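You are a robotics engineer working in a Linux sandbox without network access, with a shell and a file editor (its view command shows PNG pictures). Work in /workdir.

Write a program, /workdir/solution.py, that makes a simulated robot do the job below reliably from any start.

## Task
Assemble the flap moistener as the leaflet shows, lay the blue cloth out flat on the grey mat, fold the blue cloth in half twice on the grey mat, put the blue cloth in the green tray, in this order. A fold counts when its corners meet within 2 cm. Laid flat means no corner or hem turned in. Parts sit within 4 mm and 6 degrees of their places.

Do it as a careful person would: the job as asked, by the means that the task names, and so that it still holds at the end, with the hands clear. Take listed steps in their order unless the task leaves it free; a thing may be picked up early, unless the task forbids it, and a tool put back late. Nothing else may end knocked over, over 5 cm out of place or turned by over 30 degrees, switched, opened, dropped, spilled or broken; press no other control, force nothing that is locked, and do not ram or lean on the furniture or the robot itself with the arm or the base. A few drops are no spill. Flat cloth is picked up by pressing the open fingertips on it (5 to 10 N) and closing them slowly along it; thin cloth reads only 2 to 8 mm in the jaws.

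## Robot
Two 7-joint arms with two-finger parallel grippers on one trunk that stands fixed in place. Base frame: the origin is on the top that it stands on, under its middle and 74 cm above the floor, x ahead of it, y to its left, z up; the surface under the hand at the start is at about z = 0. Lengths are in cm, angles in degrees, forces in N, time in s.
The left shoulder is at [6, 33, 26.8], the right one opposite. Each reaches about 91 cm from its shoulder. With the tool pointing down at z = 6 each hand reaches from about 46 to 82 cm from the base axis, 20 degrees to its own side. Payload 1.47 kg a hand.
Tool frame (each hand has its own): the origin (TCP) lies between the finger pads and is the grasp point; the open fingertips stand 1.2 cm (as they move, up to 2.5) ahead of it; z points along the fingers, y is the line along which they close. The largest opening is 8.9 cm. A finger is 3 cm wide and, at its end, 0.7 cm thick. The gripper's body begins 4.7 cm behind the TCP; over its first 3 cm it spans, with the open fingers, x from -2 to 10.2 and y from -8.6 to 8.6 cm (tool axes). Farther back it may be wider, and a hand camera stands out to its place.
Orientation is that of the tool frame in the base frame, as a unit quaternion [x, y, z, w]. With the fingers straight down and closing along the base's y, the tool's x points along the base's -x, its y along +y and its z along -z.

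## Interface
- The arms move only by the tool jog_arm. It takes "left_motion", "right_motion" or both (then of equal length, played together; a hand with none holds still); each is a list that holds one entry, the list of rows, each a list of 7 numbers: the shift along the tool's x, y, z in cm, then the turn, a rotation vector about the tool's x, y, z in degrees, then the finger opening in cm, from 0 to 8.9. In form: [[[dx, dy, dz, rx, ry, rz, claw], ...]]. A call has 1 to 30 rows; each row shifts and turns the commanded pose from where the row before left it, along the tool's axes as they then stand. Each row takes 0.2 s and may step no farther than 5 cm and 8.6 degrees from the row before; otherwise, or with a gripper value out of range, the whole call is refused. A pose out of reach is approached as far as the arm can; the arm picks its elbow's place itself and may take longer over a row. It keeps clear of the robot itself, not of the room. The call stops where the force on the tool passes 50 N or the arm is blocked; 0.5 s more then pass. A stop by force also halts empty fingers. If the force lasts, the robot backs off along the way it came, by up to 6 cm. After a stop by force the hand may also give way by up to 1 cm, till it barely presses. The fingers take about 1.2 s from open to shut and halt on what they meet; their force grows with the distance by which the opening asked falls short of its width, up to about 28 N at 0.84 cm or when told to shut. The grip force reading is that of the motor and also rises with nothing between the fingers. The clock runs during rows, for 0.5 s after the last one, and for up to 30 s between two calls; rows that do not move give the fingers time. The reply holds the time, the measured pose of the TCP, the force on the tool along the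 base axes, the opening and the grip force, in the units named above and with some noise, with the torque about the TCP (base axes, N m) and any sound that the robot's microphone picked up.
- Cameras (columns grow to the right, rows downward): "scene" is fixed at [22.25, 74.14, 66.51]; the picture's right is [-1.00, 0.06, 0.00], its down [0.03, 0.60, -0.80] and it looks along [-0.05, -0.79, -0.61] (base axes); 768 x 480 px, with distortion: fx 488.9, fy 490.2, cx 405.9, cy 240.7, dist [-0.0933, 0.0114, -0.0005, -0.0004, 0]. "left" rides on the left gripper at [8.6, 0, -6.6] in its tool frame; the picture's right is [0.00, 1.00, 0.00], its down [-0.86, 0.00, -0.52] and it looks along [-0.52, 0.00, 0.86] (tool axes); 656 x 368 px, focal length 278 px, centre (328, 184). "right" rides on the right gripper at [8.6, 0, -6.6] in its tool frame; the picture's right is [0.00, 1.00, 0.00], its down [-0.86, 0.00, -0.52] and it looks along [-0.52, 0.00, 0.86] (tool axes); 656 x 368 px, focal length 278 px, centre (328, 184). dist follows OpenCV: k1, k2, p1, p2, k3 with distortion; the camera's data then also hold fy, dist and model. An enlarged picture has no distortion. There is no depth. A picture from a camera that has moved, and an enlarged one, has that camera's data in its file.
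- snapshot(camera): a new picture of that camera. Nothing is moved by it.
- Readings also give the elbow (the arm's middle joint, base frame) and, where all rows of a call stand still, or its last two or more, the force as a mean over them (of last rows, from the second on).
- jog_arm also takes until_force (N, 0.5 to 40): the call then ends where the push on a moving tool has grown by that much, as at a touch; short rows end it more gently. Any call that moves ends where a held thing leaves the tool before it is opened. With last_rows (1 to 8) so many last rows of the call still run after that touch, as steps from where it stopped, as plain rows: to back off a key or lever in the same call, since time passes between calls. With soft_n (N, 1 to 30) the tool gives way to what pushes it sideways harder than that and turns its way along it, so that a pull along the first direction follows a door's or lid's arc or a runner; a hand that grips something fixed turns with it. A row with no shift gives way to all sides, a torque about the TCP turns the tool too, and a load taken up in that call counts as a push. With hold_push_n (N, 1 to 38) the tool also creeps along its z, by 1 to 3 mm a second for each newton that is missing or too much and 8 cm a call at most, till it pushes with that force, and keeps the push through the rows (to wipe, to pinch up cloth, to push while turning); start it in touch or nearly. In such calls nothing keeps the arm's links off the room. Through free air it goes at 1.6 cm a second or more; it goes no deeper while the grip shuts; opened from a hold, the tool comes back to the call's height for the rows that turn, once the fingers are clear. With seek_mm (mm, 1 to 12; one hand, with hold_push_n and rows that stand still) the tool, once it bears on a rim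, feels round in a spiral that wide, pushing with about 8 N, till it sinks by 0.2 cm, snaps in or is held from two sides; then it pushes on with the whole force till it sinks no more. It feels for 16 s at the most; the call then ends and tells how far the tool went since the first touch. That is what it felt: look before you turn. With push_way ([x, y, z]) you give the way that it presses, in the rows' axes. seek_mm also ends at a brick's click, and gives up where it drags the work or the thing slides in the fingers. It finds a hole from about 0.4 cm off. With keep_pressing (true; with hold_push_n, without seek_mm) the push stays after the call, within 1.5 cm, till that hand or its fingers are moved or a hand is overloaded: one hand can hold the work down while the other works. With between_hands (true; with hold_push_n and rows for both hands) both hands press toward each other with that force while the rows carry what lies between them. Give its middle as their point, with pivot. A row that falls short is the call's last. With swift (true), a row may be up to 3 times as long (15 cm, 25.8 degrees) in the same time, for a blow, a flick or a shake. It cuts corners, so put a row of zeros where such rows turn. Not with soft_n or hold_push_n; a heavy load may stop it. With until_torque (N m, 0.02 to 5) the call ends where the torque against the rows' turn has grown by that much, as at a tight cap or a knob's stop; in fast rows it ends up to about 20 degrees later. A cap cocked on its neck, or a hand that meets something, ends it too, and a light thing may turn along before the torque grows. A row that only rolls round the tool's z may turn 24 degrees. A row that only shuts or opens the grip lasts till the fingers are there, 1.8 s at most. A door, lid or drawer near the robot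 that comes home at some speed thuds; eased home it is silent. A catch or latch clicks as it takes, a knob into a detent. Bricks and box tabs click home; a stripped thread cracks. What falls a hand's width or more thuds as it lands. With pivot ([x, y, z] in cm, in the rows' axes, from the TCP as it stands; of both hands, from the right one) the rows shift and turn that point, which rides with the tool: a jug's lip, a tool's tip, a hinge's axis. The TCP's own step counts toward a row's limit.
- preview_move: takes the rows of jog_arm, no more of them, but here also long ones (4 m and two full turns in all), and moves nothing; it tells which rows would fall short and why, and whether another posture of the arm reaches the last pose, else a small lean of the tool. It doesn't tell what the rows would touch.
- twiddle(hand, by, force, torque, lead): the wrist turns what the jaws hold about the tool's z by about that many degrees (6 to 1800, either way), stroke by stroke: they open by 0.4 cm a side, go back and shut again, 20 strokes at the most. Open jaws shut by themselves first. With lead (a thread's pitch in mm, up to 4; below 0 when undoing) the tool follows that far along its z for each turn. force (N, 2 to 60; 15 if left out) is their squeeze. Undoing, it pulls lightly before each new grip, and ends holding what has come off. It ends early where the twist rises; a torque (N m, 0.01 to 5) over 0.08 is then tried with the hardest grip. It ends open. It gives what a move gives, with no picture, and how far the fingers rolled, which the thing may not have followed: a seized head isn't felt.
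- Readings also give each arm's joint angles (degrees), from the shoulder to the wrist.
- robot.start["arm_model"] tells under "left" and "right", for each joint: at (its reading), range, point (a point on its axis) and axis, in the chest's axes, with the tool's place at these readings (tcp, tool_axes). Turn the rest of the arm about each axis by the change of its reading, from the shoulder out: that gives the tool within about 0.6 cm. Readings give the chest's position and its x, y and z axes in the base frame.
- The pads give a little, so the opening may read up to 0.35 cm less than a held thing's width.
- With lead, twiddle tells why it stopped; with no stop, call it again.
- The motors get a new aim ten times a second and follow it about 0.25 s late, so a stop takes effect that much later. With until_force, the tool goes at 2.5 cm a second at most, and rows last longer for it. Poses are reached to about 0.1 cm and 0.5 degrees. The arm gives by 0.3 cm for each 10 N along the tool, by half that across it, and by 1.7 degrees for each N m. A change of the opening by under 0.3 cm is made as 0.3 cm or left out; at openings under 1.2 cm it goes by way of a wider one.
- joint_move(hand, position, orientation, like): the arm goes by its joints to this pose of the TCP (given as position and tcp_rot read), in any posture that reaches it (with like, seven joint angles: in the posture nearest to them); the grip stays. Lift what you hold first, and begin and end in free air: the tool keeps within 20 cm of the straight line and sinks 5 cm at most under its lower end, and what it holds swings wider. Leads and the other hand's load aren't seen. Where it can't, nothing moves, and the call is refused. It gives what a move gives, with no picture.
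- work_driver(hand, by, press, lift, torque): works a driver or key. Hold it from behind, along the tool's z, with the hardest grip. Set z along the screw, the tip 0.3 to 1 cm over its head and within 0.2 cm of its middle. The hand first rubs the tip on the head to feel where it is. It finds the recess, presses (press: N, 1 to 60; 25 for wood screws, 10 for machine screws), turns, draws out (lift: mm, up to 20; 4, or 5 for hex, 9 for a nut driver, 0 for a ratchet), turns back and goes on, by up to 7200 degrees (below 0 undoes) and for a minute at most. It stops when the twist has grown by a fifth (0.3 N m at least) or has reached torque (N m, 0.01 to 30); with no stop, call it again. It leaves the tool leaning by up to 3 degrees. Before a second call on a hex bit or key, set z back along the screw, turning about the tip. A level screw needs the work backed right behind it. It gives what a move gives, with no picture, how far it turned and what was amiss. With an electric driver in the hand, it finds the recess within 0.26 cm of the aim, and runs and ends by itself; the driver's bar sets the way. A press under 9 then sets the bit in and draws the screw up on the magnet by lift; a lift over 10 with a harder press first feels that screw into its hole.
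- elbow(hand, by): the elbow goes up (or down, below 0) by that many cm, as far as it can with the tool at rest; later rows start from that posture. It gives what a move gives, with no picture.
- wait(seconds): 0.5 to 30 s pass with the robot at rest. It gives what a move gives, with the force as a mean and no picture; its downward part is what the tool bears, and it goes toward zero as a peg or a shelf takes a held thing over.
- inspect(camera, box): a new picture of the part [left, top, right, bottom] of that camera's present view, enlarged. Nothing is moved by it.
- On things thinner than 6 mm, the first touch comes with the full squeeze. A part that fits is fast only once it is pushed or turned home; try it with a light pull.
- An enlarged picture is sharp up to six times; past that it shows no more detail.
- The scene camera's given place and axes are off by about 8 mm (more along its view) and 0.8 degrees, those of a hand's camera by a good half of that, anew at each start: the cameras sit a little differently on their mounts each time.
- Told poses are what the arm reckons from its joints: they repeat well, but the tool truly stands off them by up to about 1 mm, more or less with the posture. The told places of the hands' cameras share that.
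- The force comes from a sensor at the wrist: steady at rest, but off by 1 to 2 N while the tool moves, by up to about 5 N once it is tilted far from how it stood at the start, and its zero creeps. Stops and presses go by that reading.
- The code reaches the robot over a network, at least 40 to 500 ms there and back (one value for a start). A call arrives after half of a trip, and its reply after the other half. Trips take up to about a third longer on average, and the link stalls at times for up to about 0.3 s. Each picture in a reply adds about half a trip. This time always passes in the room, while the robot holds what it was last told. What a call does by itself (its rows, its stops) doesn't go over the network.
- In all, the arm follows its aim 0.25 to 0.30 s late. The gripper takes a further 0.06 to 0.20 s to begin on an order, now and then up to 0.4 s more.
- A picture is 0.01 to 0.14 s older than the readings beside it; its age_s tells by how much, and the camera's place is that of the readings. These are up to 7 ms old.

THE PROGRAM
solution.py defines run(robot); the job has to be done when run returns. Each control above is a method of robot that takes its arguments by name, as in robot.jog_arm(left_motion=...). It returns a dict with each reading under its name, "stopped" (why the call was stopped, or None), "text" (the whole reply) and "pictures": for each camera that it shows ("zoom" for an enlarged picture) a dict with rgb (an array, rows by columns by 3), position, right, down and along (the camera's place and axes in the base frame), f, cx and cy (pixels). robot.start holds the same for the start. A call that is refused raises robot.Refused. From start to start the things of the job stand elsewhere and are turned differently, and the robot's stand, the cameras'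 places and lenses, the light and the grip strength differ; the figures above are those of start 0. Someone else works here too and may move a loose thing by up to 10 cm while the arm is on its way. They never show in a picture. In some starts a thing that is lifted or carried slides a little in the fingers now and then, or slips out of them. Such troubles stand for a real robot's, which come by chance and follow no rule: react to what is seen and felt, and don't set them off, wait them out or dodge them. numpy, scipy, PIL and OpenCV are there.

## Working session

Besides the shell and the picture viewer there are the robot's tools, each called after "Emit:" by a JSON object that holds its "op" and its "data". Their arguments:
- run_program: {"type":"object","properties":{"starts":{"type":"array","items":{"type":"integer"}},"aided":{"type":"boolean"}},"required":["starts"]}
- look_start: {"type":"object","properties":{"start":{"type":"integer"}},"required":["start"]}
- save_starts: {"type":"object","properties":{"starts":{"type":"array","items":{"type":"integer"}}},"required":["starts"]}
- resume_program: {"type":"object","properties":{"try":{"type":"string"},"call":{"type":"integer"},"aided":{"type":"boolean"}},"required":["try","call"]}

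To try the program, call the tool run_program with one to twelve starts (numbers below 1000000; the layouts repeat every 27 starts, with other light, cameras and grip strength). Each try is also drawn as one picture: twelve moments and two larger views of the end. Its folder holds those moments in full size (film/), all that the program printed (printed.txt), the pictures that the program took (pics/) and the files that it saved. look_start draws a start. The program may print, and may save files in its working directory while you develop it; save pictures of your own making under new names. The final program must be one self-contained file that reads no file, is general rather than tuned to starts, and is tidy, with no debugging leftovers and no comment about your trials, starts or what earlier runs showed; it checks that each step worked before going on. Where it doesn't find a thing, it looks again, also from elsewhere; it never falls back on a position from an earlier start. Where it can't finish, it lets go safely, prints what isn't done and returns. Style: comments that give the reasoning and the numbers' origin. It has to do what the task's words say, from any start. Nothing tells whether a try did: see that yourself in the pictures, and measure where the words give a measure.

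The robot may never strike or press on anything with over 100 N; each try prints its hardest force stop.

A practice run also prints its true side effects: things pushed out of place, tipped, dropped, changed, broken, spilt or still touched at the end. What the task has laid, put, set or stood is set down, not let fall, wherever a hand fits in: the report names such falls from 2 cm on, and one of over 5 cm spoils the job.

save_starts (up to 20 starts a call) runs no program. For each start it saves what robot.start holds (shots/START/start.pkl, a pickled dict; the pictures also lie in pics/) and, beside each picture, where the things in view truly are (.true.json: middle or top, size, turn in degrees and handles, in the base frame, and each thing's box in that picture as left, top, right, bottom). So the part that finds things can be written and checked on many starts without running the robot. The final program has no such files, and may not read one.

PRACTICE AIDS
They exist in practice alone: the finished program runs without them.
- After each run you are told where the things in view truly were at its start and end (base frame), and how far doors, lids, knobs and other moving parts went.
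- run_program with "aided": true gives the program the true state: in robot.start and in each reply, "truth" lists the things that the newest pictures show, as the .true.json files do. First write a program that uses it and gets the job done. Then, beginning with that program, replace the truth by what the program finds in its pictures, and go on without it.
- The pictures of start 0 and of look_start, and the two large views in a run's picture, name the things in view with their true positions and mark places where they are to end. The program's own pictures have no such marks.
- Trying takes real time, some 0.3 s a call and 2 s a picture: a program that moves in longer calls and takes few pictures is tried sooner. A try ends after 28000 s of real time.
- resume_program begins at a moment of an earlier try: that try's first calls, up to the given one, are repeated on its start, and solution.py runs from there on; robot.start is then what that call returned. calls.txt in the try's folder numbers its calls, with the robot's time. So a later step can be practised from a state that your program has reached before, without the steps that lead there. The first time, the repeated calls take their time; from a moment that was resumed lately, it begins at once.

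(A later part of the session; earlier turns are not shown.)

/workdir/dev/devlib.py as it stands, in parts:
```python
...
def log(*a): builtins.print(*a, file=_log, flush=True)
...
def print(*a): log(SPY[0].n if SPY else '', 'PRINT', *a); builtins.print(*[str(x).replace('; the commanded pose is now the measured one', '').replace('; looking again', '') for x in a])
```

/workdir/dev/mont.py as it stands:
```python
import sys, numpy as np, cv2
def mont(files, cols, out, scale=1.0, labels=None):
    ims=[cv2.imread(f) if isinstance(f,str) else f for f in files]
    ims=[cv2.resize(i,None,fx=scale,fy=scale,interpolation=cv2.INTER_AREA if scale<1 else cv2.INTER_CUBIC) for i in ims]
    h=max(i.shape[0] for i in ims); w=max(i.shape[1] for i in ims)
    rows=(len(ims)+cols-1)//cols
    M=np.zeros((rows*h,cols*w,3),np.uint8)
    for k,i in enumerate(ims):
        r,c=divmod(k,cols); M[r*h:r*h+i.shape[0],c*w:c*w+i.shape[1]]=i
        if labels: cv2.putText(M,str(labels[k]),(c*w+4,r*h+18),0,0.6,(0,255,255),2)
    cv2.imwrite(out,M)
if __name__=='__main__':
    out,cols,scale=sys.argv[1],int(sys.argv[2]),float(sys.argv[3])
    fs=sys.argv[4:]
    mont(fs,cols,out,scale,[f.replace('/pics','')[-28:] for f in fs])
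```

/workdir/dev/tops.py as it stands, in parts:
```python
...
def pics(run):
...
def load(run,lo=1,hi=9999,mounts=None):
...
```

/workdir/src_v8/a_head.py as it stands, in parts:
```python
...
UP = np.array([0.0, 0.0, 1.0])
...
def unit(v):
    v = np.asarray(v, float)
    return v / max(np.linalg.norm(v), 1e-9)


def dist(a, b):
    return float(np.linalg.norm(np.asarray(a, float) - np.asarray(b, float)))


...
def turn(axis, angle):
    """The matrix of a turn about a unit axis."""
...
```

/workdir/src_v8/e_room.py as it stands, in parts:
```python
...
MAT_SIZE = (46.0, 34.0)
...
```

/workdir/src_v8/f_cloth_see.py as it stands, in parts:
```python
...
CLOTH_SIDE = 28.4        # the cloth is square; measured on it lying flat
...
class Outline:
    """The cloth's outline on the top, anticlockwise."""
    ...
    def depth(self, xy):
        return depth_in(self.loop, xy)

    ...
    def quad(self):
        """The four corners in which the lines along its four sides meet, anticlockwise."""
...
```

View /workdir/view/a.png

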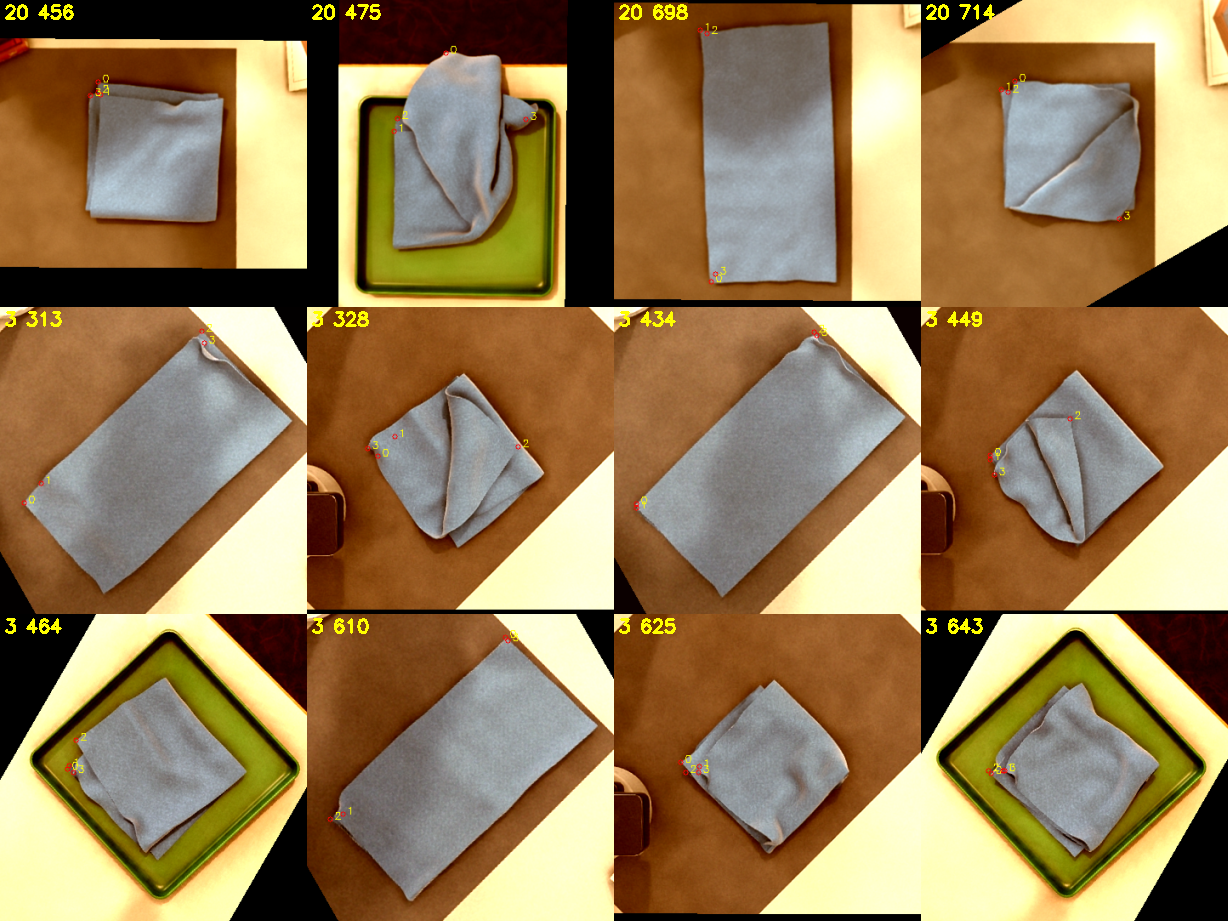

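```bash
cd /workdir/dev; python3 - <<'EOF'
from tops import *
for d in pics('/workdir/runs/071_start1'):
    if d['n'] in (191,206,436,453,456,459,461) or 461<d['n']<475:
        t=d['T'].get('blue cloth'); r=d['read']; print(d['n'],r['right_opening'],r['right_gripper_force'],r['right_wrist_force'],r['right_wrist_torque'],t and t['centre'])
EOF
sed -n '462,472p' ../runs/071_start1/spy.txt | sed -E 's/ q\[[^]]*\]//g' | cut -c1-200;  python3 cl.py 071_start8 071_start13 071_start15 071_start21 | cut -c1-200 | uniq -f1 | awk '!(/has been moved/ && ++n>2) && !(/no free way/ && ++m>3)'
```

```text
191 8.85 0.0 [0.5, -0.3, 0.0] [0.05, 0.07, 0.03] [39.5, 21.5, 0.2]
206 8.88 0.1 [0.5, -0.1, -0.2] [0.04, 0.08, 0.02] [37.0, 18.6, 1.3]
436 8.88 0.0 [0.4, 0.1, -0.4] [0.07, 0.07, 0.01] [41.1, 24.1, 0.3]
453 8.88 0.1 [0.3, -0.2, -0.2] [0.07, 0.05, 0.01] [34.5, 20.4, 23.2]
456 8.88 0.0 [0.3, -0.2, -0.3] [0.08, 0.06, -0.01] [40.6, -17.1, 23.2]
459 8.88 0.0 [0.3, -0.2, -0.6] [0.04, 0.04, -0.01] [47.0, -47.7, 33.6]
461 8.88 0.0 [0.2, -0.3, -0.2] [0.08, 0.04, -0.01] [32.3, -31.8, 33.6]
469 8.88 0.1 [0.2, -0.6, -0.4] [0.14, 0.04, -0.01] [15.8, -61.1, -72.4]
462 1878 1059.4 jog_arm {} R21 p[-14.03, -67.59, 35.91] f[0.5, -0.3, -0.5] o8.88
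463 1879 1061.8 joint_move {} R0 p[-13.98, -67.67, 35.93] f[0.2, -0.5, 0.0] o8.88
464 1881 1063.6 jog_arm {} R4 p[-22.28, -61.27, 36.03] f[0.3, -0.7, -0.4] o8.88
465 1884 1070.3 jog_arm {} L30 p[24.68, -7.17, 21.3] f[-0.3, 1.4, -0.2] o3.03
466 1886 1073.2 jog_arm {} L11 p[3.72, -16.91, 11.62] f[0.0, 1.0, -0.3] o3.03
467 1887 1074.6 jog_arm {} L3 p[4.39, -16.93, 4.6] f[0.3, 1.1, -0.2] o3.03
468 1888 1077.0 jog_arm {'until_force': 3} L11 p[4.43, -16.92, 2.54] f[0.6, 1.4, 0.7] o3.03 stopped in row 9 (left hand): the force on the tool changed by as much as was asked; the commanded pose now 
469 1889  snapshot {'camera': 'left'}
470 1890 1078.1 jog_arm {} L1 p[4.42, -16.92, 2.54] f[0.3, 1.4, 0.4] o3.03
471 1891 1079.8 jog_arm {} L1 p[4.36, -16.99, 6.5] f[0.2, 1.2, -0.3] o3.03
472 1892 1082.1 jog_arm {'until_force': 8} L2 p[7.3, -16.98, 9.41] f[0.1, 1.0, -0.3] o3.03

== 071_start8
 | CLOTH BEGINS 225.2
150 A0.18 long 21 | p l 0.2 | trail
164 A0.54 long 39 | p l 0.3 r 0.2 | !stopped in row 14 (left hand): the arm was blocked (forearm on something outside); the commanded pose is now the measured one
187 A0.39 long 34 | spread38FF | p l 0.4 | trail
202 A0.40 long 33 | p l 0.2 r 0.2 | !does not come taut
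241 A0.25 long 20 sides [19.2 13.1 13.1 15.9] cut [4.9 1.4 0.1 0.2] over 3.2 T0.25 | p l 0.3 | !the left arm cannot reach its aim
268 A0.19 long 19 | p l 0.4 | trail
281 A0.41 long 28 | p r 0.2 | trail
295 A0.28 long 24 sides [20.3 30.7 7.2 26.2] cut [2.9 1.7 8.1 1.3] over 15.3 T0.29 | p l 0.7 | trail
308 A0.35 long 24 | p r 0.8 | trail
321 A0.34 long 25 | p l 0.9 | trail
333 A0.42 long 30 | p l 0.6 | trail
344 A0.33 long 22 | p r 0.2 | trail
357 A0.33 long 37 | p l 0.2 r 0.2 | stretch 37.3 | spread38FT
377 A0.42 long 38 | p l 0.2 r 0.3 | stretch 20.7 | spread28FT
394 A0.63 long 36 | p l 0.3 r 0.2 | !does not come taut
420 A0.44 long 33 | p l 0.4 r 0.3 | stretch 27.9 | spread38FT
437 A0.26 long 32 sides [32.0 12.6 32.0 12.6] cut [7.8 7.3 3.5 2.0] over 25.4 T0.28 | p l 0.2 | trail (7s)
454 A0.40 long 29 | p l 0.3 | trail
467 A0.62 long 38 | p l 0.3 r 0.2 | stretch 34.7 | spread38FT
483 A0.39 long 36 | p l 0.9 r 0.2 | stretch 25.1 | spread28FT
506 A0.95 long 39 sides [27.7 27.3 27.8 28.2] cut [1.5 -0.1 0.8 0.2] over 27.8 T0.95 | c0:1.5T | c0:0.9F
518 A0.94 long 39 sides [27.6 27.1 27.5 27.9] cut [0.3 -0.1 0.8 0.2] over 27.8 T0.95 | plan_next 0.6 (43s) | slide [33. 13.] -> [21. -13.] by 5
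528 A0.99 long 41 sides [28.5 28.3 27.6 28.4] cut [0.4 0.1 0.5 0.1] over -0.3 T0.97 | plan_next 0.2 (13s) | p l 0.2 r 0.2 | halve bed [19. -12.] 44
552 A0.49 long 31 sides [29.5 14.2 28.3 13.6] cut [1.8 0.7 0.4 0.5] over -3.0 T0.5 | ## folds 1 carried 0 ways [-135] misfit 1.2 D 4.3 (xy 4.3) 2.0 (xy 1.9) | spread28FF | p l 0.2 | trail
568 A0.66 long 40 | p l 0.2 r 0.2 | stretch 37.3 | spread38FT
584 A0.43 long 38 | p l 0.3 r 0.2 | stretch 23.2 | spread28FT
600 A0.56 long 37 | p l 0.2 r 0.3 (6s) | stretch 23.5 | spread28FT
618 A0.73 long 35 | p l 0.2 r 0.2 | stretch 24.0 | spread28FT
635 A0.96 long 40 sides [27.8 28.1 27.7 27.9] cut [0.2 1.3 0.4 2.2] over 24.4 T0.95 | c0:1.3T | c0:2.3T (17s)
654 A0.96 long 40 sides [27.7 28.4 27.8 27.9] cut [0.1 0.3 0.5 2.4] over 24.8 T0.97 | !the right arm has no free way to [32. 27. 9.]
660 A0.97 long 40 sides [27.8 28.4 27.7 28.0] cut [0.2 0.3 0.5 2.3] over 24.8 T0.97 | !the right arm has no free way to [32. 27. 9.]
666 A0.96 long 40 sides [27.7 28.4 27.7 27.9] cut [0.1 0.3 0.5 2.3] over 24.8 T0.97 | !the right arm has no free way to [32. 27. 9.]
== 071_start13
 | CLOTH BEGINS 255.1
143 A0.22 long 20 | p l 0.2 | trail
155 A0.56 long 38 | p l 0.2 r 0.3 | stretch 31.9 | spread38FT
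173 A0.66 long 38 | p l 0.2 r 0.3 | stretch 22.7 | spread28FT | !is not to be seen
196 A0.84 long 36 | p l 0.2 r 0.2 | stretch 24.2 | spread28FT
216 A0.95 long 40 sides [28.1 28.0 27.5 28.1] cut [1.6 0.2 1.8 0.9] over 6.3 T0.95 | c0:1.7T | c0:1.9T | c0:0.9T
238 A0.98 long 39 sides [28.3 28.4 28.0 28.3] cut [0.7 0.2 1.8 0.6] over 6.5 T0.97 | c1:1.9T
247 A0.99 long 40 sides [28.5 28.4 28.1 28.3] cut [0.8 0.3 0.3 0.6] over 6.5 T0.99 | plan_next 1.9 | slide [35. 5.] -> [30. 15.] by -7
257 A1.01 long 40 sides [28.2 28.5 28.8 28.7] cut [0.2 0.4 0.5 0.8] over -0.4 T0.98 | plan_next 2.0 (3s) | p l 0.2 r 0.2 | halve bed [36. 21.] 0
272 A0.51 long 32 sides [14.4 28.4 14.6 28.7] cut [0.2 -0.1 0.0 0.9] over -1.3 T0.5 | ## folds 1 carried 0 ways [180] misfit 0.4 D 0.9 (xy 0.7) 0.5 (xy 0.4) | plan_next 0.3 | slide [37. 21.] -> [36. 1
282 A0.52 long 32 sides [28.5 14.4 28.8 14.7] cut [0.8 0.0 0.0 0.1] over -1.6 T0.5 | ## folds 1 carried 0 ways [180] misfit 0.5 D 0.9 (xy 0.7) 0.4 (xy 0.4) | plan_next 1.4 | p l 0.4 r 0.2 | fold towar
304 A0.26 long 20 sides [14.1 14.2 14.3 14.6] cut [0.3 0.0 0.1 0.3] over -1.7 T0.26 | ## folds 2 carried 0 ways [-179, -89] misfit 0.5 D 15.4 xy 15.4 | stroke K True
312 A0.26 long 20 sides [14.4 14.1 14.1 14.5] cut [0.4 0.3 0.0 0.3] over -1.7 T0.26 | ## folds 2 carried 0 ways [-180, -88] misfit 0.4 D 15.5 xy 15.5 | plan_next 2.0 | p r 0.4 | carry
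326 A0.27 long 21 sides [16.2 14.3 14.7 13.8] cut [0.6 0.4 0.1 0.6] over 52.8 T0.27 | ## folds 2 carried 1 ways [180, -90] misfit 2.1 D 16.1 xy 16.1 | p r 0.4 | trail
348 A0.25 long 21 sides [14.8 14.5 13.9 14.3] cut [1.0 0.4 0.5 1.9] over -2.2 T0.25 | p l 0.2 | trail
365 A0.41 long 29 | p l 0.2 | trail
378 A0.49 long 32 sides [15.7 28.5 12.8 28.6] cut [0.3 2.5 0.3 1.7] over 3.1 T0.48 | spread38FF | p l 0.3 | trail
391 A0.38 long 27 | p r 0.1 | !slipped out of the fingers
408 A0.38 long 28 | p r 0.3 | trail (8s)
421 A0.43 long 38 | p l 0.2 r 0.2 | stretch 37.2 | spread38FT
437 A0.44 long 38 | p l 0.2 r 0.6 | !does not come taut
459 A0.45 long 39 | p l 0.1 r 0.2 | stretch 34.7 | spread38FT
481 A0.60 long 40 | p l 0.2 r 0.2 | stretch 24.4 | spread28FT
498 A0.97 long 41 sides [28.3 27.8 27.8 28.0] cut [2.0 0.4 0.5 0.5] over 9.3 T0.94 | c0:2.1T
510 A0.96 long 41 sides [28.0 27.9 27.8 27.7] cut [1.7 0.4 0.5 0.6] over 9.2 T0.93 | c1:1.7T
519 A0.99 long 41 sides [28.8 28.2 27.9 28.2] cut [1.9 0.5 0.5 0.6] over 8.6 T0.97 | c2:1.9T
539 A0.97 long 41 sides [28.2 28.0 28.0 27.8] cut [2.0 0.5 0.4 0.7] over 8.8 T0.96 | !the right arm cannot reach its aim
554 A0.96 long 41 sides [27.9 27.8 28.0 27.8] cut [1.8 0.3 0.5 0.7] over 8.5 T0.95 | !the right arm cannot reach its aim
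571 A0.96 long 41 sides [27.8 27.8 28.0 27.8] cut [1.8 0.3 0.4 0.7] over 8.6 T0.95 | c3:1.8F | slide [40. 25.] -> [37. 4.] by 0
579 A0.97 long 40 sides [28.5 27.7 28.2 27.7] cut [1.9 0.3 0.5 0.7] over 6.3 T0.95 | c4:2.0T
588 A0.97 long 40 sides [28.3 27.7 28.2 27.7] cut [1.9 0.4 0.4 0.7] over 6.3 T0.95 | c5:1.9T
602 A0.96 long 40 sides [27.9 27.7 28.3 27.6] cut [2.1 0.3 0.4 0.7] over 6.3 T0.94 | c6:2.1T
610 A0.96 long 40 sides [28.1 27.8 28.2 27.5] cut [1.8 0.4 0.5 0.7] over 6.3 T0.94 | c7:1.9T
618 A0.96 long 40 sides [28.1 27.8 28.2 27.7] cut [1.9 0.4 0.4 0.7] over 6.3 T0.94 | p l 0.2 r 0.2 | stretch 25.2 | spread28TT
634 A0.97 long 40 sides [28.2 27.8 28.0 28.5] cut [0.9 1.9 0.5 1.0] over 8.3 T0.97 | c0:1.0T | c0:2.0T | c0:1.0F
651 A0.98 long 40 sides [28.7 28.4 27.9 27.9] cut [1.0 0.7 0.7 0.4] over 8.4 T0.97 | c1:1.0T
662 A0.99 long 41 sides [28.8 28.5 28.0 28.0] cut [0.7 0.6 0.8 0.4] over 8.3 T0.98 | plan_next 1.7 | slide [39. 25.] -> [30. 25.] by 1
672 A1.01 long 41 sides [28.7 28.8 28.0 28.5] cut [0.7 0.6 0.8 0.4] over -0.2 T0.97 | plan_next 1.7 | p l 0.2 r 0.2 | halve bed [36. 21.] 179
688 A0.51 long 32 sides [14.4 29.0 14.1 28.4] cut [0.1 0.8 0.6 -0.0] over -2.0 T0.5 | ## folds 1 carried 0 ways [0] misfit 0.6 D 2.3 (xy 1.6) 2.0 (xy 1.8) | plan_next 0.9 | !has been moved
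706 A0.51 long 32 sides [14.7 29.1 14.2 28.5] cut [0.1 0.9 0.4 -0.0] over -2.1 T0.5 | ## folds 1 carried 0 ways [-1] misfit 0.7 D 2.3 (xy 1.6) 2.2 (xy 2.0) | plan_next 1.0 | !has been moved
== 071_start15
 | CLOTH BEGINS 192.9
123 A0.25 long 24 sides [16.3 22.1 10.4 14.2] cut [-0.1 3.6 1.0 0.6] over -7.1 T0.24 | p l 0.2 | trail
136 A0.61 long 38 | p l 0.1 r 0.2 | stretch 36.2 | spread38FT
153 A0.69 long 38 | p l 0.2 r 0.2 | stretch 24.6 | spread28FT
171 A0.99 long 40 sides [28.6 28.0 28.2 28.7] cut [0.9 0.0 1.5 0.9] over 7.3 T0.96 | c0:0.9T | c0:1.6F | c0:1.0T
191 A1.00 long 40 sides [28.7 27.8 28.5 28.9] cut [0.6 0.0 1.4 0.5] over 7.1 T0.96 | c1:1.5T
201 A1.00 long 41 sides [28.8 28.1 28.3 28.7] cut [0.7 0.1 0.7 0.3] over 7.3 T0.97 | plan_next 1.7 | slide [38. 24.] -> [30. 25.] by -2
212 A1.01 long 41 sides [28.7 28.2 28.6 28.8] cut [0.1 0.9 0.4 0.5] over 0.7 T0.98 | c2:0.9T
228 A1.01 long 40 sides [28.6 28.5 28.6 28.7] cut [0.0 0.8 0.4 0.5] over 0.9 T0.99 | plan_next 1.7 (47s) | slide [31. 25.] -> [30. 25.] by 4
240 A1.02 long 41 sides [28.5 28.8 28.7 28.7] cut [0.0 0.8 0.4 0.5] over -0.5 T0.98 | plan_next 1.7 (14s) | p l 0.4 r 0.2 | halve bed [36. 21.] 179
355 A0.52 long 32 sides [14.3 28.8 14.5 28.9] cut [0.0 0.4 0.4 -0.0] over -2.0 T0.51 | ## folds 1 carried 0 ways [0] misfit 0.6 D 0.5 (xy 0.5) 1.6 (xy 1.2) | plan_next 1.3 | !the right arm cannot reac
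379 A0.50 long 32 sides [14.4 28.2 14.4 28.0] cut [0.0 0.7 0.8 0.1] over -1.9 T0.49 | ## folds 1 carried 0 ways [0] misfit 0.3 D 1.8 (xy 1.0) 1.7 (xy 1.3) | plan_next -2.5 | slide [36. 21.] -> [36. 17
468 A0.51 long 32 sides [14.4 28.6 14.3 28.8] cut [0.0 0.5 0.7 0.1] over -1.3 T0.5 | ## folds 1 carried 0 ways [0] misfit 0.4 D 1.7 (xy 0.9) 1.7 (xy 1.3) | plan_next 0.3 | p l 0.3 r 0.4 | fold toward 
486 A0.26 long 20 sides [14.0 14.4 14.8 14.4] cut [0.4 0.2 0.5 0.5] over -1.0 T0.26 | ## folds 2 carried 0 ways [0, 89] misfit 0.7 D 1.9 xy 1.5 | stroke K True
497 A0.26 long 20 sides [14.3 14.4 14.8 14.4] cut [0.5 0.2 0.4 0.3] over -1.0 T0.26 | ## folds 2 carried 0 ways [3, 92] misfit 0.6 D 1.9 xy 1.5 | plan_next 1.9 | p r 0.4 | carry
511 A0.25 long 20 sides [14.2 14.4 14.1 13.9] cut [0.1 0.1 0.1 0.3] over 46.0 T0.26 | ## folds 2 carried 1 ways [-6, 83] misfit 0.3 D 1.7 xy 0.6 | stroke K True
522 A0.25 long 20 sides [14.1 14.3 14.1 13.9] cut [0.0 0.2 0.1 0.3] over 45.6 T0.26 | ## folds 2 carried 1 ways [-5, 85] misfit 0.3 D 1.4 xy 0.6 | PRINT Done.
== 071_start21
 | CLOTH BEGINS 324.6
170 A0.21 long 23 | p l 0.2 | trail
182 A0.61 long 37 | p l 0.2 r 0.2 | stretch 33.1 | spread38FT
198 A0.42 long 37 | p l 0.2 r 0.2 | stretch 23.7 | spread28FT
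216 A0.96 long 39 sides [28.2 27.4 27.9 28.5] cut [0.1 2.1 1.1 1.4] over 9.9 T0.95 | c0:2.1T | c0:1.1T | c0:1.4T
238 A0.98 long 39 sides [27.4 27.8 28.3 28.7] cut [0.1 1.3 0.5 0.8] over 11.6 T0.97 | c1:1.3F | slide [43. 19.] -> [43. 25.] by 0
248 A0.98 long 40 sides [27.1 27.9 28.4 28.9] cut [0.1 1.3 0.4 0.9] over 12.1 T0.98 | c2:1.3T | c2:0.9T
272 A0.97 long 39 sides [28.9 27.3 27.6 28.2] cut [0.7 0.3 1.2 0.3] over 12.0 T0.97 | c3:1.3T
282 A0.96 long 39 sides [28.8 27.1 27.3 28.6] cut [0.7 0.1 1.2 0.5] over 14.1 T0.98 | c4:1.2T
292 A0.97 long 39 sides [28.8 27.3 27.3 28.5] cut [0.7 0.2 1.3 0.5] over 14.3 T0.98 | c5:1.4T
308 A0.97 long 39 sides [28.9 27.4 27.3 28.5] cut [0.7 0.2 1.6 0.4] over 14.4 T0.97 | c6:1.7T
318 A0.97 long 39 sides [28.8 27.4 27.3 28.4] cut [0.7 0.1 1.1 0.5] over 16.4 T0.97 | c7:1.2T
328 A0.97 long 39 sides [28.8 27.4 27.3 28.4] cut [0.7 0.2 1.2 0.5] over 16.5 T0.97 | p l 0.2 r 0.2 | stretch 24.7 | spread28TT
344 A0.99 long 40 sides [28.2 27.9 28.5 28.8] cut [2.0 0.3 1.5 0.3] over 9.0 T0.98 | c0:2.1T | c0:1.5T
359 A1.00 long 40 sides [28.1 28.1 28.4 28.7] cut [0.8 0.3 0.4 0.3] over 9.1 T0.99 | c1:0.9T
367 A0.99 long 40 sides [28.7 28.1 28.1 28.4] cut [0.3 0.9 0.4 0.3] over 9.1 T0.99 | c2:1.0T
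381 A1.00 long 40 sides [28.6 28.1 28.2 28.4] cut [0.3 1.1 0.4 0.3] over 9.1 T0.99 | c3:1.2T
390 A1.00 long 40 sides [28.5 28.2 28.3 28.4] cut [0.3 0.9 0.4 0.3] over 9.3 T0.99 | plan_next 1.7 | slide [40. 23.] -> [30. 23.] by 0
400 A1.01 long 40 sides [28.9 28.1 28.4 28.5] cut [1.1 0.5 0.2 0.3] over -0.2 T1.0 | c4:1.2T
410 A1.00 long 40 sides [28.7 28.2 28.5 28.5] cut [1.1 0.5 0.4 0.3] over -0.4 T1.0 | c5:1.1T
425 A1.00 long 40 sides [28.5 28.7 28.2 28.5] cut [0.3 1.1 0.5 0.4] over -0.4 T1.0 | c6:1.2T
434 A1.00 long 40 sides [28.7 28.2 28.5 28.5] cut [1.1 0.5 0.3 0.3] over -0.4 T1.0 | c7:1.2T
443 A1.00 long 40 sides [28.7 28.2 28.4 28.5] cut [1.1 0.5 0.3 0.3] over -0.5 T1.0 | plan_next 1.7 (46s) | p l 0.2 r 0.2 | halve bed [36. 21.] 179
577 A0.51 long 32 sides [14.3 28.7 14.4 28.8] cut [-0.0 0.7 0.5 0.1] over -2.2 T0.52 | ## folds 1 carried 0 ways [0] misfit 0.4 D 2.4 (xy 1.5) 1.4 (xy 0.7) | plan_next 0.3 | slide [36. 21.] -> [36. 21
```

```bash
cd /workdir/dev; cat > cures.py <<'EOF'
from tops import *
import re,glob,collections
rows=collections.defaultdict(list)
for run in sorted(glob.glob('/workdir/runs/%s_start*'%sys.argv[1])):
    if not os.path.exists(run+'/mat.pkl'): continue
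    mat=pickle.load(open(run+'/mat.pkl','rb'))[0]; f=open(run+'/outs.pkl','rb'); O=[]
    while True:
        try: O.append(pickle.load(f))
        except EOFError: break
    for l in open(run+'/log.txt'):
        m=re.match(r'(\d+) cure \[(.*?)\] cut (\S+) try (\d+) True',l)
        if not m: continue
        n=int(m[1]); c=np.array(m[2].split(),float); a=[o for o in O if o['n']<n][-1]; b=[o for o in O if o['n']>n]
        if not b: continue
        def state(o,j=None):
            out=Outline(o['loop']); K=np.array(o['truth']['own_corners']); j=np.linalg.norm(K[:,:2]-c,axis=1).argmin() if j is None else j
            q=min(out.quad(),key=lambda q:dist(q,K[j,:2])); return j,-out.depth(q),(K[j,:2]-q)@unit(out.centre-q),K[j,2]
        j,cut,i,z=state(a); _,cut2,i2,z2=state(b[0],j)
        if cut<1.1: continue
        on=(np.abs((c+3*unit(Outline(a['loop']).centre-c)-mat[:2])@turn(UP,mat[2])[:2,:2])<np.divide(MAT_SIZE,2)).all()
        kind='under' if z<0.2 and i>2.2 else 'up' if z>=0.2 and i>cut+0.4 else 'pleat'
        rows[kind,int(m[4])%3,'mat' if on else 'top'].append('%s%s:%.1f/%.1f/%.1f>%.1f'%('+' if cut2<1.0 else '',run.split('start')[1],cut,i,z,cut2))
for k in sorted(rows): print(k,sum(r[0]=='+' for r in rows[k]),'/',len(rows[k]),' '.join(rows[k]))
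EOF
OMP_NUM_THREADS=1 python3 cures.py 071
```

```text
('pleat', 0, 'mat') 9 / 11 +0:1.6/1.9/0.1>0.9 +1:1.5/1.5/0.1>-0.5 +13:1.7/1.4/0.1>0.8 +19:1.6/1.4/0.4>0.7 20:2.0/2.0/0.6>2.0 +20:1.3/0.9/0.1>0.8 +20:1.6/1.8/1.1>0.5 +21:1.4/1.6/0.9>0.8 3:2.0/2.0/0.1>1.4 +3:1.3/1.2/0.1>1.0 +8:1.3/1.3/1.1>0.4
('pleat', 0, 'top') 6 / 11 13:1.9/1.8/0.1>1.9 20:1.9/1.7/0.1>1.8 20:1.8/1.8/0.1>1.8 20:2.0/2.2/0.1>1.8 +20:1.3/1.5/1.1>0.7 20:1.5/1.2/0.6>1.6 +20:1.2/1.2/1.2>0.5 +21:1.1/0.0/0.1>0.4 +21:1.6/1.3/1.1>0.4 +3:1.3/1.2/0.5>0.5 +8:1.5/0.9/0.1>0.3
('pleat', 1, 'mat') 2 / 2 +20:2.0/2.0/0.1>0.7 +3:1.4/1.1/0.1>0.7
('pleat', 1, 'top') 2 / 6 +13:1.9/1.6/0.1>0.3 +15:1.5/1.6/0.6>0.8 20:1.8/1.7/0.1>1.6 20:1.8/1.7/0.1>1.8 20:1.8/1.9/0.1>1.8 20:1.6/1.1/0.1>1.6
('pleat', 2, 'mat') 0 / 1 20:1.2/2.0/0.1>1.4
('pleat', 2, 'top') 1 / 3 20:1.6/1.7/0.1>1.8 20:1.8/1.8/0.1>2.0 +20:1.6/1.2/0.1>0.0
('under', 0, 'mat') 2 / 8 +1:1.7/2.8/0.1>-0.4 13:2.1/3.2/0.1>1.7 13:2.1/4.0/0.1>1.9 19:2.0/3.4/0.1>1.9 19:2.4/4.2/0.1>2.2 19:2.5/4.3/0.1>2.3 20:2.5/4.3/0.1>1.5 +20:1.4/2.2/0.1>0.9
('under', 0, 'top') 1 / 8 21:2.1/2.5/0.1>1.4 21:1.3/2.3/0.1>1.2 21:1.7/3.2/0.1>1.2 +3:1.6/2.3/0.1>-0.2 4:1.8/3.0/0.1>2.0 4:2.0/3.1/0.1>1.8 4:2.5/4.0/0.1>2.1 8:2.3/3.2/0.1>2.4
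('under', 1, 'mat') 0 / 7 13:1.7/3.2/0.1>1.9 13:2.0/3.5/0.1>1.9 13:1.9/3.9/0.1>1.9 19:1.9/3.5/0.1>2.0 19:2.2/3.9/0.1>2.1 19:2.3/4.2/0.1>2.1 20:1.5/2.5/0.1>1.2
('under', 1, 'top') 0 / 4 21:1.2/2.8/0.1>1.3 4:2.0/3.4/0.1>1.6 4:1.8/3.0/0.1>1.9 4:2.1/3.8/0.1>2.1
('under', 2, 'mat') 0 / 4 13:1.9/3.5/0.1>2.0 13:1.9/3.8/0.1>2.1 19:2.0/3.8/0.1>2.4 19:2.1/3.9/0.1>2.5
('under', 2, 'top') 0 / 4 21:1.3/2.7/0.1>1.3 21:1.3/3.0/0.1>1.7 4:1.6/2.6/0.1>2.0 4:1.9/2.9/0.1>2.5
('up', 0, 'mat') 3 / 12 +19:1.8/3.5/3.1>0.0 +21:2.1/3.7/1.3>0.9 +21:1.2/2.1/2.1>1.0 21:1.2/2.0/2.0>1.2 4:2.9/3.4/0.2>1.7 4:1.9/2.8/1.2>1.6 4:1.8/2.8/1.0>1.4 4:1.7/2.9/1.1>1.4 4:1.6/2.7/1.0>1.3 4:1.9/2.9/1.2>1.4 4:1.7/2.8/1.2>1.3 4:1.6/2.7/1.0>1.2
('up', 0, 'top') 2 / 3 +13:2.0/3.2/1.3>0.8 19:2.1/3.6/0.9>1.3 +19:1.3/2.0/1.0>0.9
('up', 1, 'mat') 0 / 9 21:1.2/1.8/2.1>1.1 21:1.2/2.0/2.0>1.2 4:1.7/3.0/1.0>1.9 4:1.6/2.2/1.8>1.6 4:1.4/2.1/1.8>1.7 4:1.4/1.9/1.9>1.4 4:1.3/2.1/1.8>1.6 4:1.4/2.1/1.8>1.7 4:1.3/2.1/1.8>1.7
('up', 1, 'top') 0 / 3 19:1.3/1.8/2.0>1.3 19:1.2/2.0/1.0>1.2 21:1.2/2.7/0.2>1.3
('up', 2, 'mat') 0 / 5 4:1.9/2.9/1.1>1.9 4:1.6/2.5/1.0>1.8 4:1.4/2.5/1.0>1.6 4:1.6/2.7/1.2>1.9 4:1.7/2.8/1.2>1.6
('up', 2, 'top') 0 / 2 19:1.3/2.1/1.0>1.3 19:1.2/1.9/1.0>1.3
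```

```bash
cd /workdir/dev; ls ../runs | cut -c1-3 | uniq -c | awk '$1>3' | tr '\n' ' '; cat > ears.py <<'EOF'
from tops import *
import re,glob,collections
rows=collections.defaultdict(list)
for run in sorted(sum([glob.glob('/workdir/runs/%s_start*'%a) for a in sys.argv[1:]],[])):
    if not os.path.exists(run+'/mat.pkl'): continue
    f=open(run+'/outs.pkl','rb'); O=[]
    while True:
        try: O.append(pickle.load(f))
        except EOFError: break
    rel=None; first=True
    for l in open(run+'/log.txt'):
        m=re.match(r'(\d+) release l \[(.*?)\] \S+ \S+ r \[(.*?)\]',l)
        if m: rel=[np.array(m[k].split(),float)[:2] for k in (2,3)]
        m=re.match(r'(\d+) spread 28 (\w+) True',l)
        if not m: continue
        b=[o for o in O if o['n']>int(m[1])]
        if not b: continue
        out=Outline(b[0]['loop'])
        if out.area/CLOTH_SIDE**2<0.93: continue
        K=np.array(b[0]['truth']['own_corners'])
        for j in range(4):
            q=min(out.quad(),key=lambda q:dist(q,K[j,:2])); cut,i,z=-out.depth(q),(K[j,:2]-q)@unit(out.centre-q),K[j,2]
            kind='ok' if cut<1.05 else 'under' if z<0.2 and i>2.2 else 'up' if z>=0.2 and i>cut+0.4 else 'pleat'
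            rows['first' if first else 'later','held' if min(dist(q,r) for r in rel)<8 else 'trail',j%2,kind].append('%s:%.1f/%.1f/%.1f'%(run.split('start')[1],cut,i,z))
        first=False
for k in sorted(rows): print(k,len(rows[k]),' '.join(rows[k][:7]))
EOF
OMP_NUM_THREADS=1 python3 ears.py 056 057 058 071
```

```text
      4 007       4 008       4 010       4 011       4 014       6 019       8 020      10 023      10 027       8 056      12 058      12 071 Traceback (most recent call last):
  File "/workdir/dev/ears.py", line 6, in <module>
    f=open(run+'/outs.pkl','rb'); O=[]
FileNotFoundError: [Errno 2] No such file or directory: '/workdir/runs/056_start10/outs.pkl'
```

```bash
cd /workdir/dev; sed -i "s#run+'/mat.pkl'): continue#run+'/outs.pkl'): continue#" ears.py; OMP_NUM_THREADS=1 python3 ears.py 058 071; cat exp29.py | cut -c1-200 | head -60; cat fl.py | cut -c1-160 | head -30
```

```text
('first', 'held', 0, 'ok') 7 0:-0.2/0.6/1.8 1:0.2/0.2/1.1 13:0.9/0.6/0.1 15:1.0/0.6/0.1 3:0.4/0.4/0.4 4:0.7/0.6/0.1 8:-0.2/0.1/1.4
('first', 'held', 0, 'pleat') 2 19:1.6/1.4/0.4 21:1.1/0.0/0.1
('first', 'held', 0, 'under') 1 20:2.5/4.3/0.1
('first', 'held', 1, 'ok') 5 0:1.0/1.4/1.7 19:0.6/0.5/1.0 3:0.5/0.7/1.1 4:0.8/1.2/1.5 8:0.9/0.5/0.5
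('first', 'held', 1, 'pleat') 4 1:1.5/1.5/0.1 13:1.7/1.4/0.1 15:1.6/1.8/0.6 20:2.0/2.0/0.6
('first', 'held', 1, 'under') 1 21:2.1/2.5/0.1
('first', 'trail', 0, 'ok') 10 0:0.3/-0.1/0.1 1:0.3/0.1/0.6 13:0.2/-0.2/0.2 15:0.0/0.1/0.7 19:0.3/-0.2/0.1 20:0.7/0.1/0.1 21:0.2/0.3/0.3
('first', 'trail', 1, 'ok') 2 15:1.0/0.7/0.1 3:1.0/1.4/0.7
('first', 'trail', 1, 'pleat') 6 0:1.6/1.9/0.1 1:1.1/1.4/1.4 13:1.9/1.8/0.1 20:1.9/1.7/0.1 21:1.4/1.6/0.9 8:1.5/0.9/0.1
('first', 'trail', 1, 'under') 2 19:2.0/3.4/0.1 4:1.8/3.0/0.1
('later', 'held', 0, 'ok') 12 1:0.5/0.7/0.1 1:1.0/0.7/0.3 13:0.6/0.9/1.2 13:1.0/0.8/0.3 20:0.9/0.5/0.1 20:0.7/0.4/0.1 21:0.4/0.3/1.1
('later', 'held', 0, 'pleat') 1 20:1.3/0.9/0.1
('later', 'held', 0, 'under') 1 3:1.6/2.3/0.1
('later', 'held', 0, 'up') 1 19:1.8/3.5/3.1
('later', 'held', 1, 'ok') 5 1:0.4/0.4/1.1 13:0.5/0.7/0.1 13:1.0/1.6/1.1 19:0.5/0.4/0.4 3:0.7/1.0/0.6
('later', 'held', 1, 'pleat') 9 1:1.1/1.4/1.2 20:1.6/1.8/1.1 20:1.5/1.2/0.6 20:1.2/1.2/1.2 21:1.6/1.3/1.1 3:1.3/1.2/0.5 3:2.0/2.0/0.1
('later', 'held', 1, 'up') 1 4:2.9/3.4/0.2
('later', 'trail', 0, 'ok') 14 1:1.0/0.9/1.2 1:0.4/0.6/1.0 13:0.4/0.9/1.5 13:0.5/0.4/0.8 19:0.5/0.4/0.9 20:0.7/0.7/1.7 20:0.9/1.1/0.9
('later', 'trail', 0, 'pleat') 1 20:1.1/0.9/0.1
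('later', 'trail', 1, 'ok') 6 1:0.7/2.1/1.9 20:1.0/1.4/1.3 20:0.9/1.0/0.8 3:0.6/0.2/0.1 3:1.0/0.8/0.2 4:0.1/-0.1/0.1
('later', 'trail', 1, 'pleat') 2 20:1.3/1.5/1.1 3:1.3/1.2/0.1
('later', 'trail', 1, 'under') 3 1:1.7/2.8/0.1 13:2.1/3.2/0.1 8:2.3/3.2/0.1
('later', 'trail', 1, 'up') 4 13:2.0/3.2/1.3 19:2.1/3.6/0.9 21:2.1/3.7/1.3 4:1.7/2.9/1.1
class Ridge(Grip):
    def __init__(self, middle, across, opening):
        super().__init__(middle, across, (opening, opening / 2))
    def closing(self, p, r, opening):
        return [(p + r[:, 2] * (tip_lead(opening) - tip_lead(gap)), r, gap) for gap in (opening, *np.linspace(opening, 0, int(3 * opening)), 0)]
def halve(job, outline, V):
    quad = outline.quad(); middle = quad.mean(axis=0); best = (-9, None)
    for k in range(4):
        ends = [(quad[k] + quad[k - 1]) / 2, (quad[k - 2] + quad[k - 3]) / 2]; along = unit(ends[0] - ends[1]); across = heading(along)
        if abs(wrap(across - V['across'])) > 45: continue
        marks = [ends[0] - along * V['inset'], ends[1] + along * V['inset']]; span = dist(*marks)
        grips = {arm: Ridge(m + left_of(along) * V.get('err', 0), left_of(along), V['open']) for arm, m in zip(job.arms, marks)}
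        for cameras in itertools.product((0, 180), repeat=2):
            down = [dict(zip(job.arms, s)) for s in zip(*(g.spots(across + c) for g, c in zip(grips.values(), cameras)))]
            bed, toward = np.array(V['bed'][:2]), way(V['bed'][2]); hang = 13.0; end = bed + toward * (7.1 - 1.0); ac = min((V['bed'][2] + 90, V['bed'][2] - 90), key=lambda a: abs(wrap(a - across))); 
            st = down + [job.abreast(middle, across, span - 0.3, z, cameras) for z in (8, hang + 5)]
            st += [job.abreast(end - toward * back, ac, span - 0.3, z, cameras) for back, z in ((hang + V['run'], hang + 5), (hang + V['run'] - 0.5, hang + 1.5), (0.55 * hang + V['run'] / 2, 0.7 * han
            score, poses = job.planner.plan(st, best[0])
            if poses is not None and score > best[0] and job.planner.passable(poses): best = (score, poses, grips, toward, bed)
    _, poses, grips, toward, bed = best; log('halve score', best[0])
    job.pinch(grips, poses, outline); job.lead(poses[2:4], 2.0); peek(job, 'hang', job.arms[0]); job.lead(poses[4:], 2.0); job.release(job.arms, poses[-3]); job.centre = bed; job.begin([-toward])
def look(job, tag):
    n = len(job.ways); o = job.look((34, 29.9, 22)[n], (0.2, 0.4, 0.7)[n]); q = o.quad(); job.ways = [max(normals_of(q), key=lambda normal: normal @ old) for old in job.ways]
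    if n: report(tag + ' misfit %.1f' % job.misfit(o), n); keep(cv2.imdecode(SPY[0].pics[-1]['pic']['png'], 1)[..., ::-1], tag)
    return o
def run(robot):
    job = start_job(robot); log(V)
    if V.get('cure', 1):
        o, st = state(job, 'begin'); c, inward, cut, s, z, tip = st[1]; tug(job, c + inward * (3.6 - 6.2), inward, -2.5, 5.5, 4, 3, 2.5); tug(job, tip + inward * 0.2, inward, cut + 0.5); state(job, 'c
    halve(job, look(job, 'flat'), V); o = look(job, 'half')
    if V.get('more'):
        score, *plan = job.plan_next(o.quad(), job.ways, -3); log('fold2', score); job.fold(o, *plan); o = look(job, 'quarter')
        to_tray(job, o, dict(hold='C2', p=(3.5, 2.5), layers=1, z=1.0, o=-0.3, run=3)); look(job, 'tray')
def K(): return np.array(SPY[0].T['blue cloth']['own_corners'])
def report(tag, folds):
    k = K(); D = np.linalg.norm(k[:, None] - k[None], axis=2); X = np.linalg.norm(k[:, None, :2] - k[None, :, :2], axis=2)
    if folds == 2: log('  ##', tag, 'D %.1f xy %.1f' % (D.max(), X.max()), k.tolist())
    else:
        ps = min((((0, 1), (2, 3)), ((0, 3), (1, 2))), key=lambda ps: D[ps[0]] + D[ps[1]]); log('  ##', tag, 'D', *['%.1f (xy %.1f)' % (D[p], X[p]) for p in ps]
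def start_job(robot):
    robot, rig, mat = resumed(robot)
    t = rig.obstacles['tray']; t.__class__ = Tray
    return Folder(rig, mat, np.mean(robot.T['blue cloth']['own_corners'], axis=0))
```

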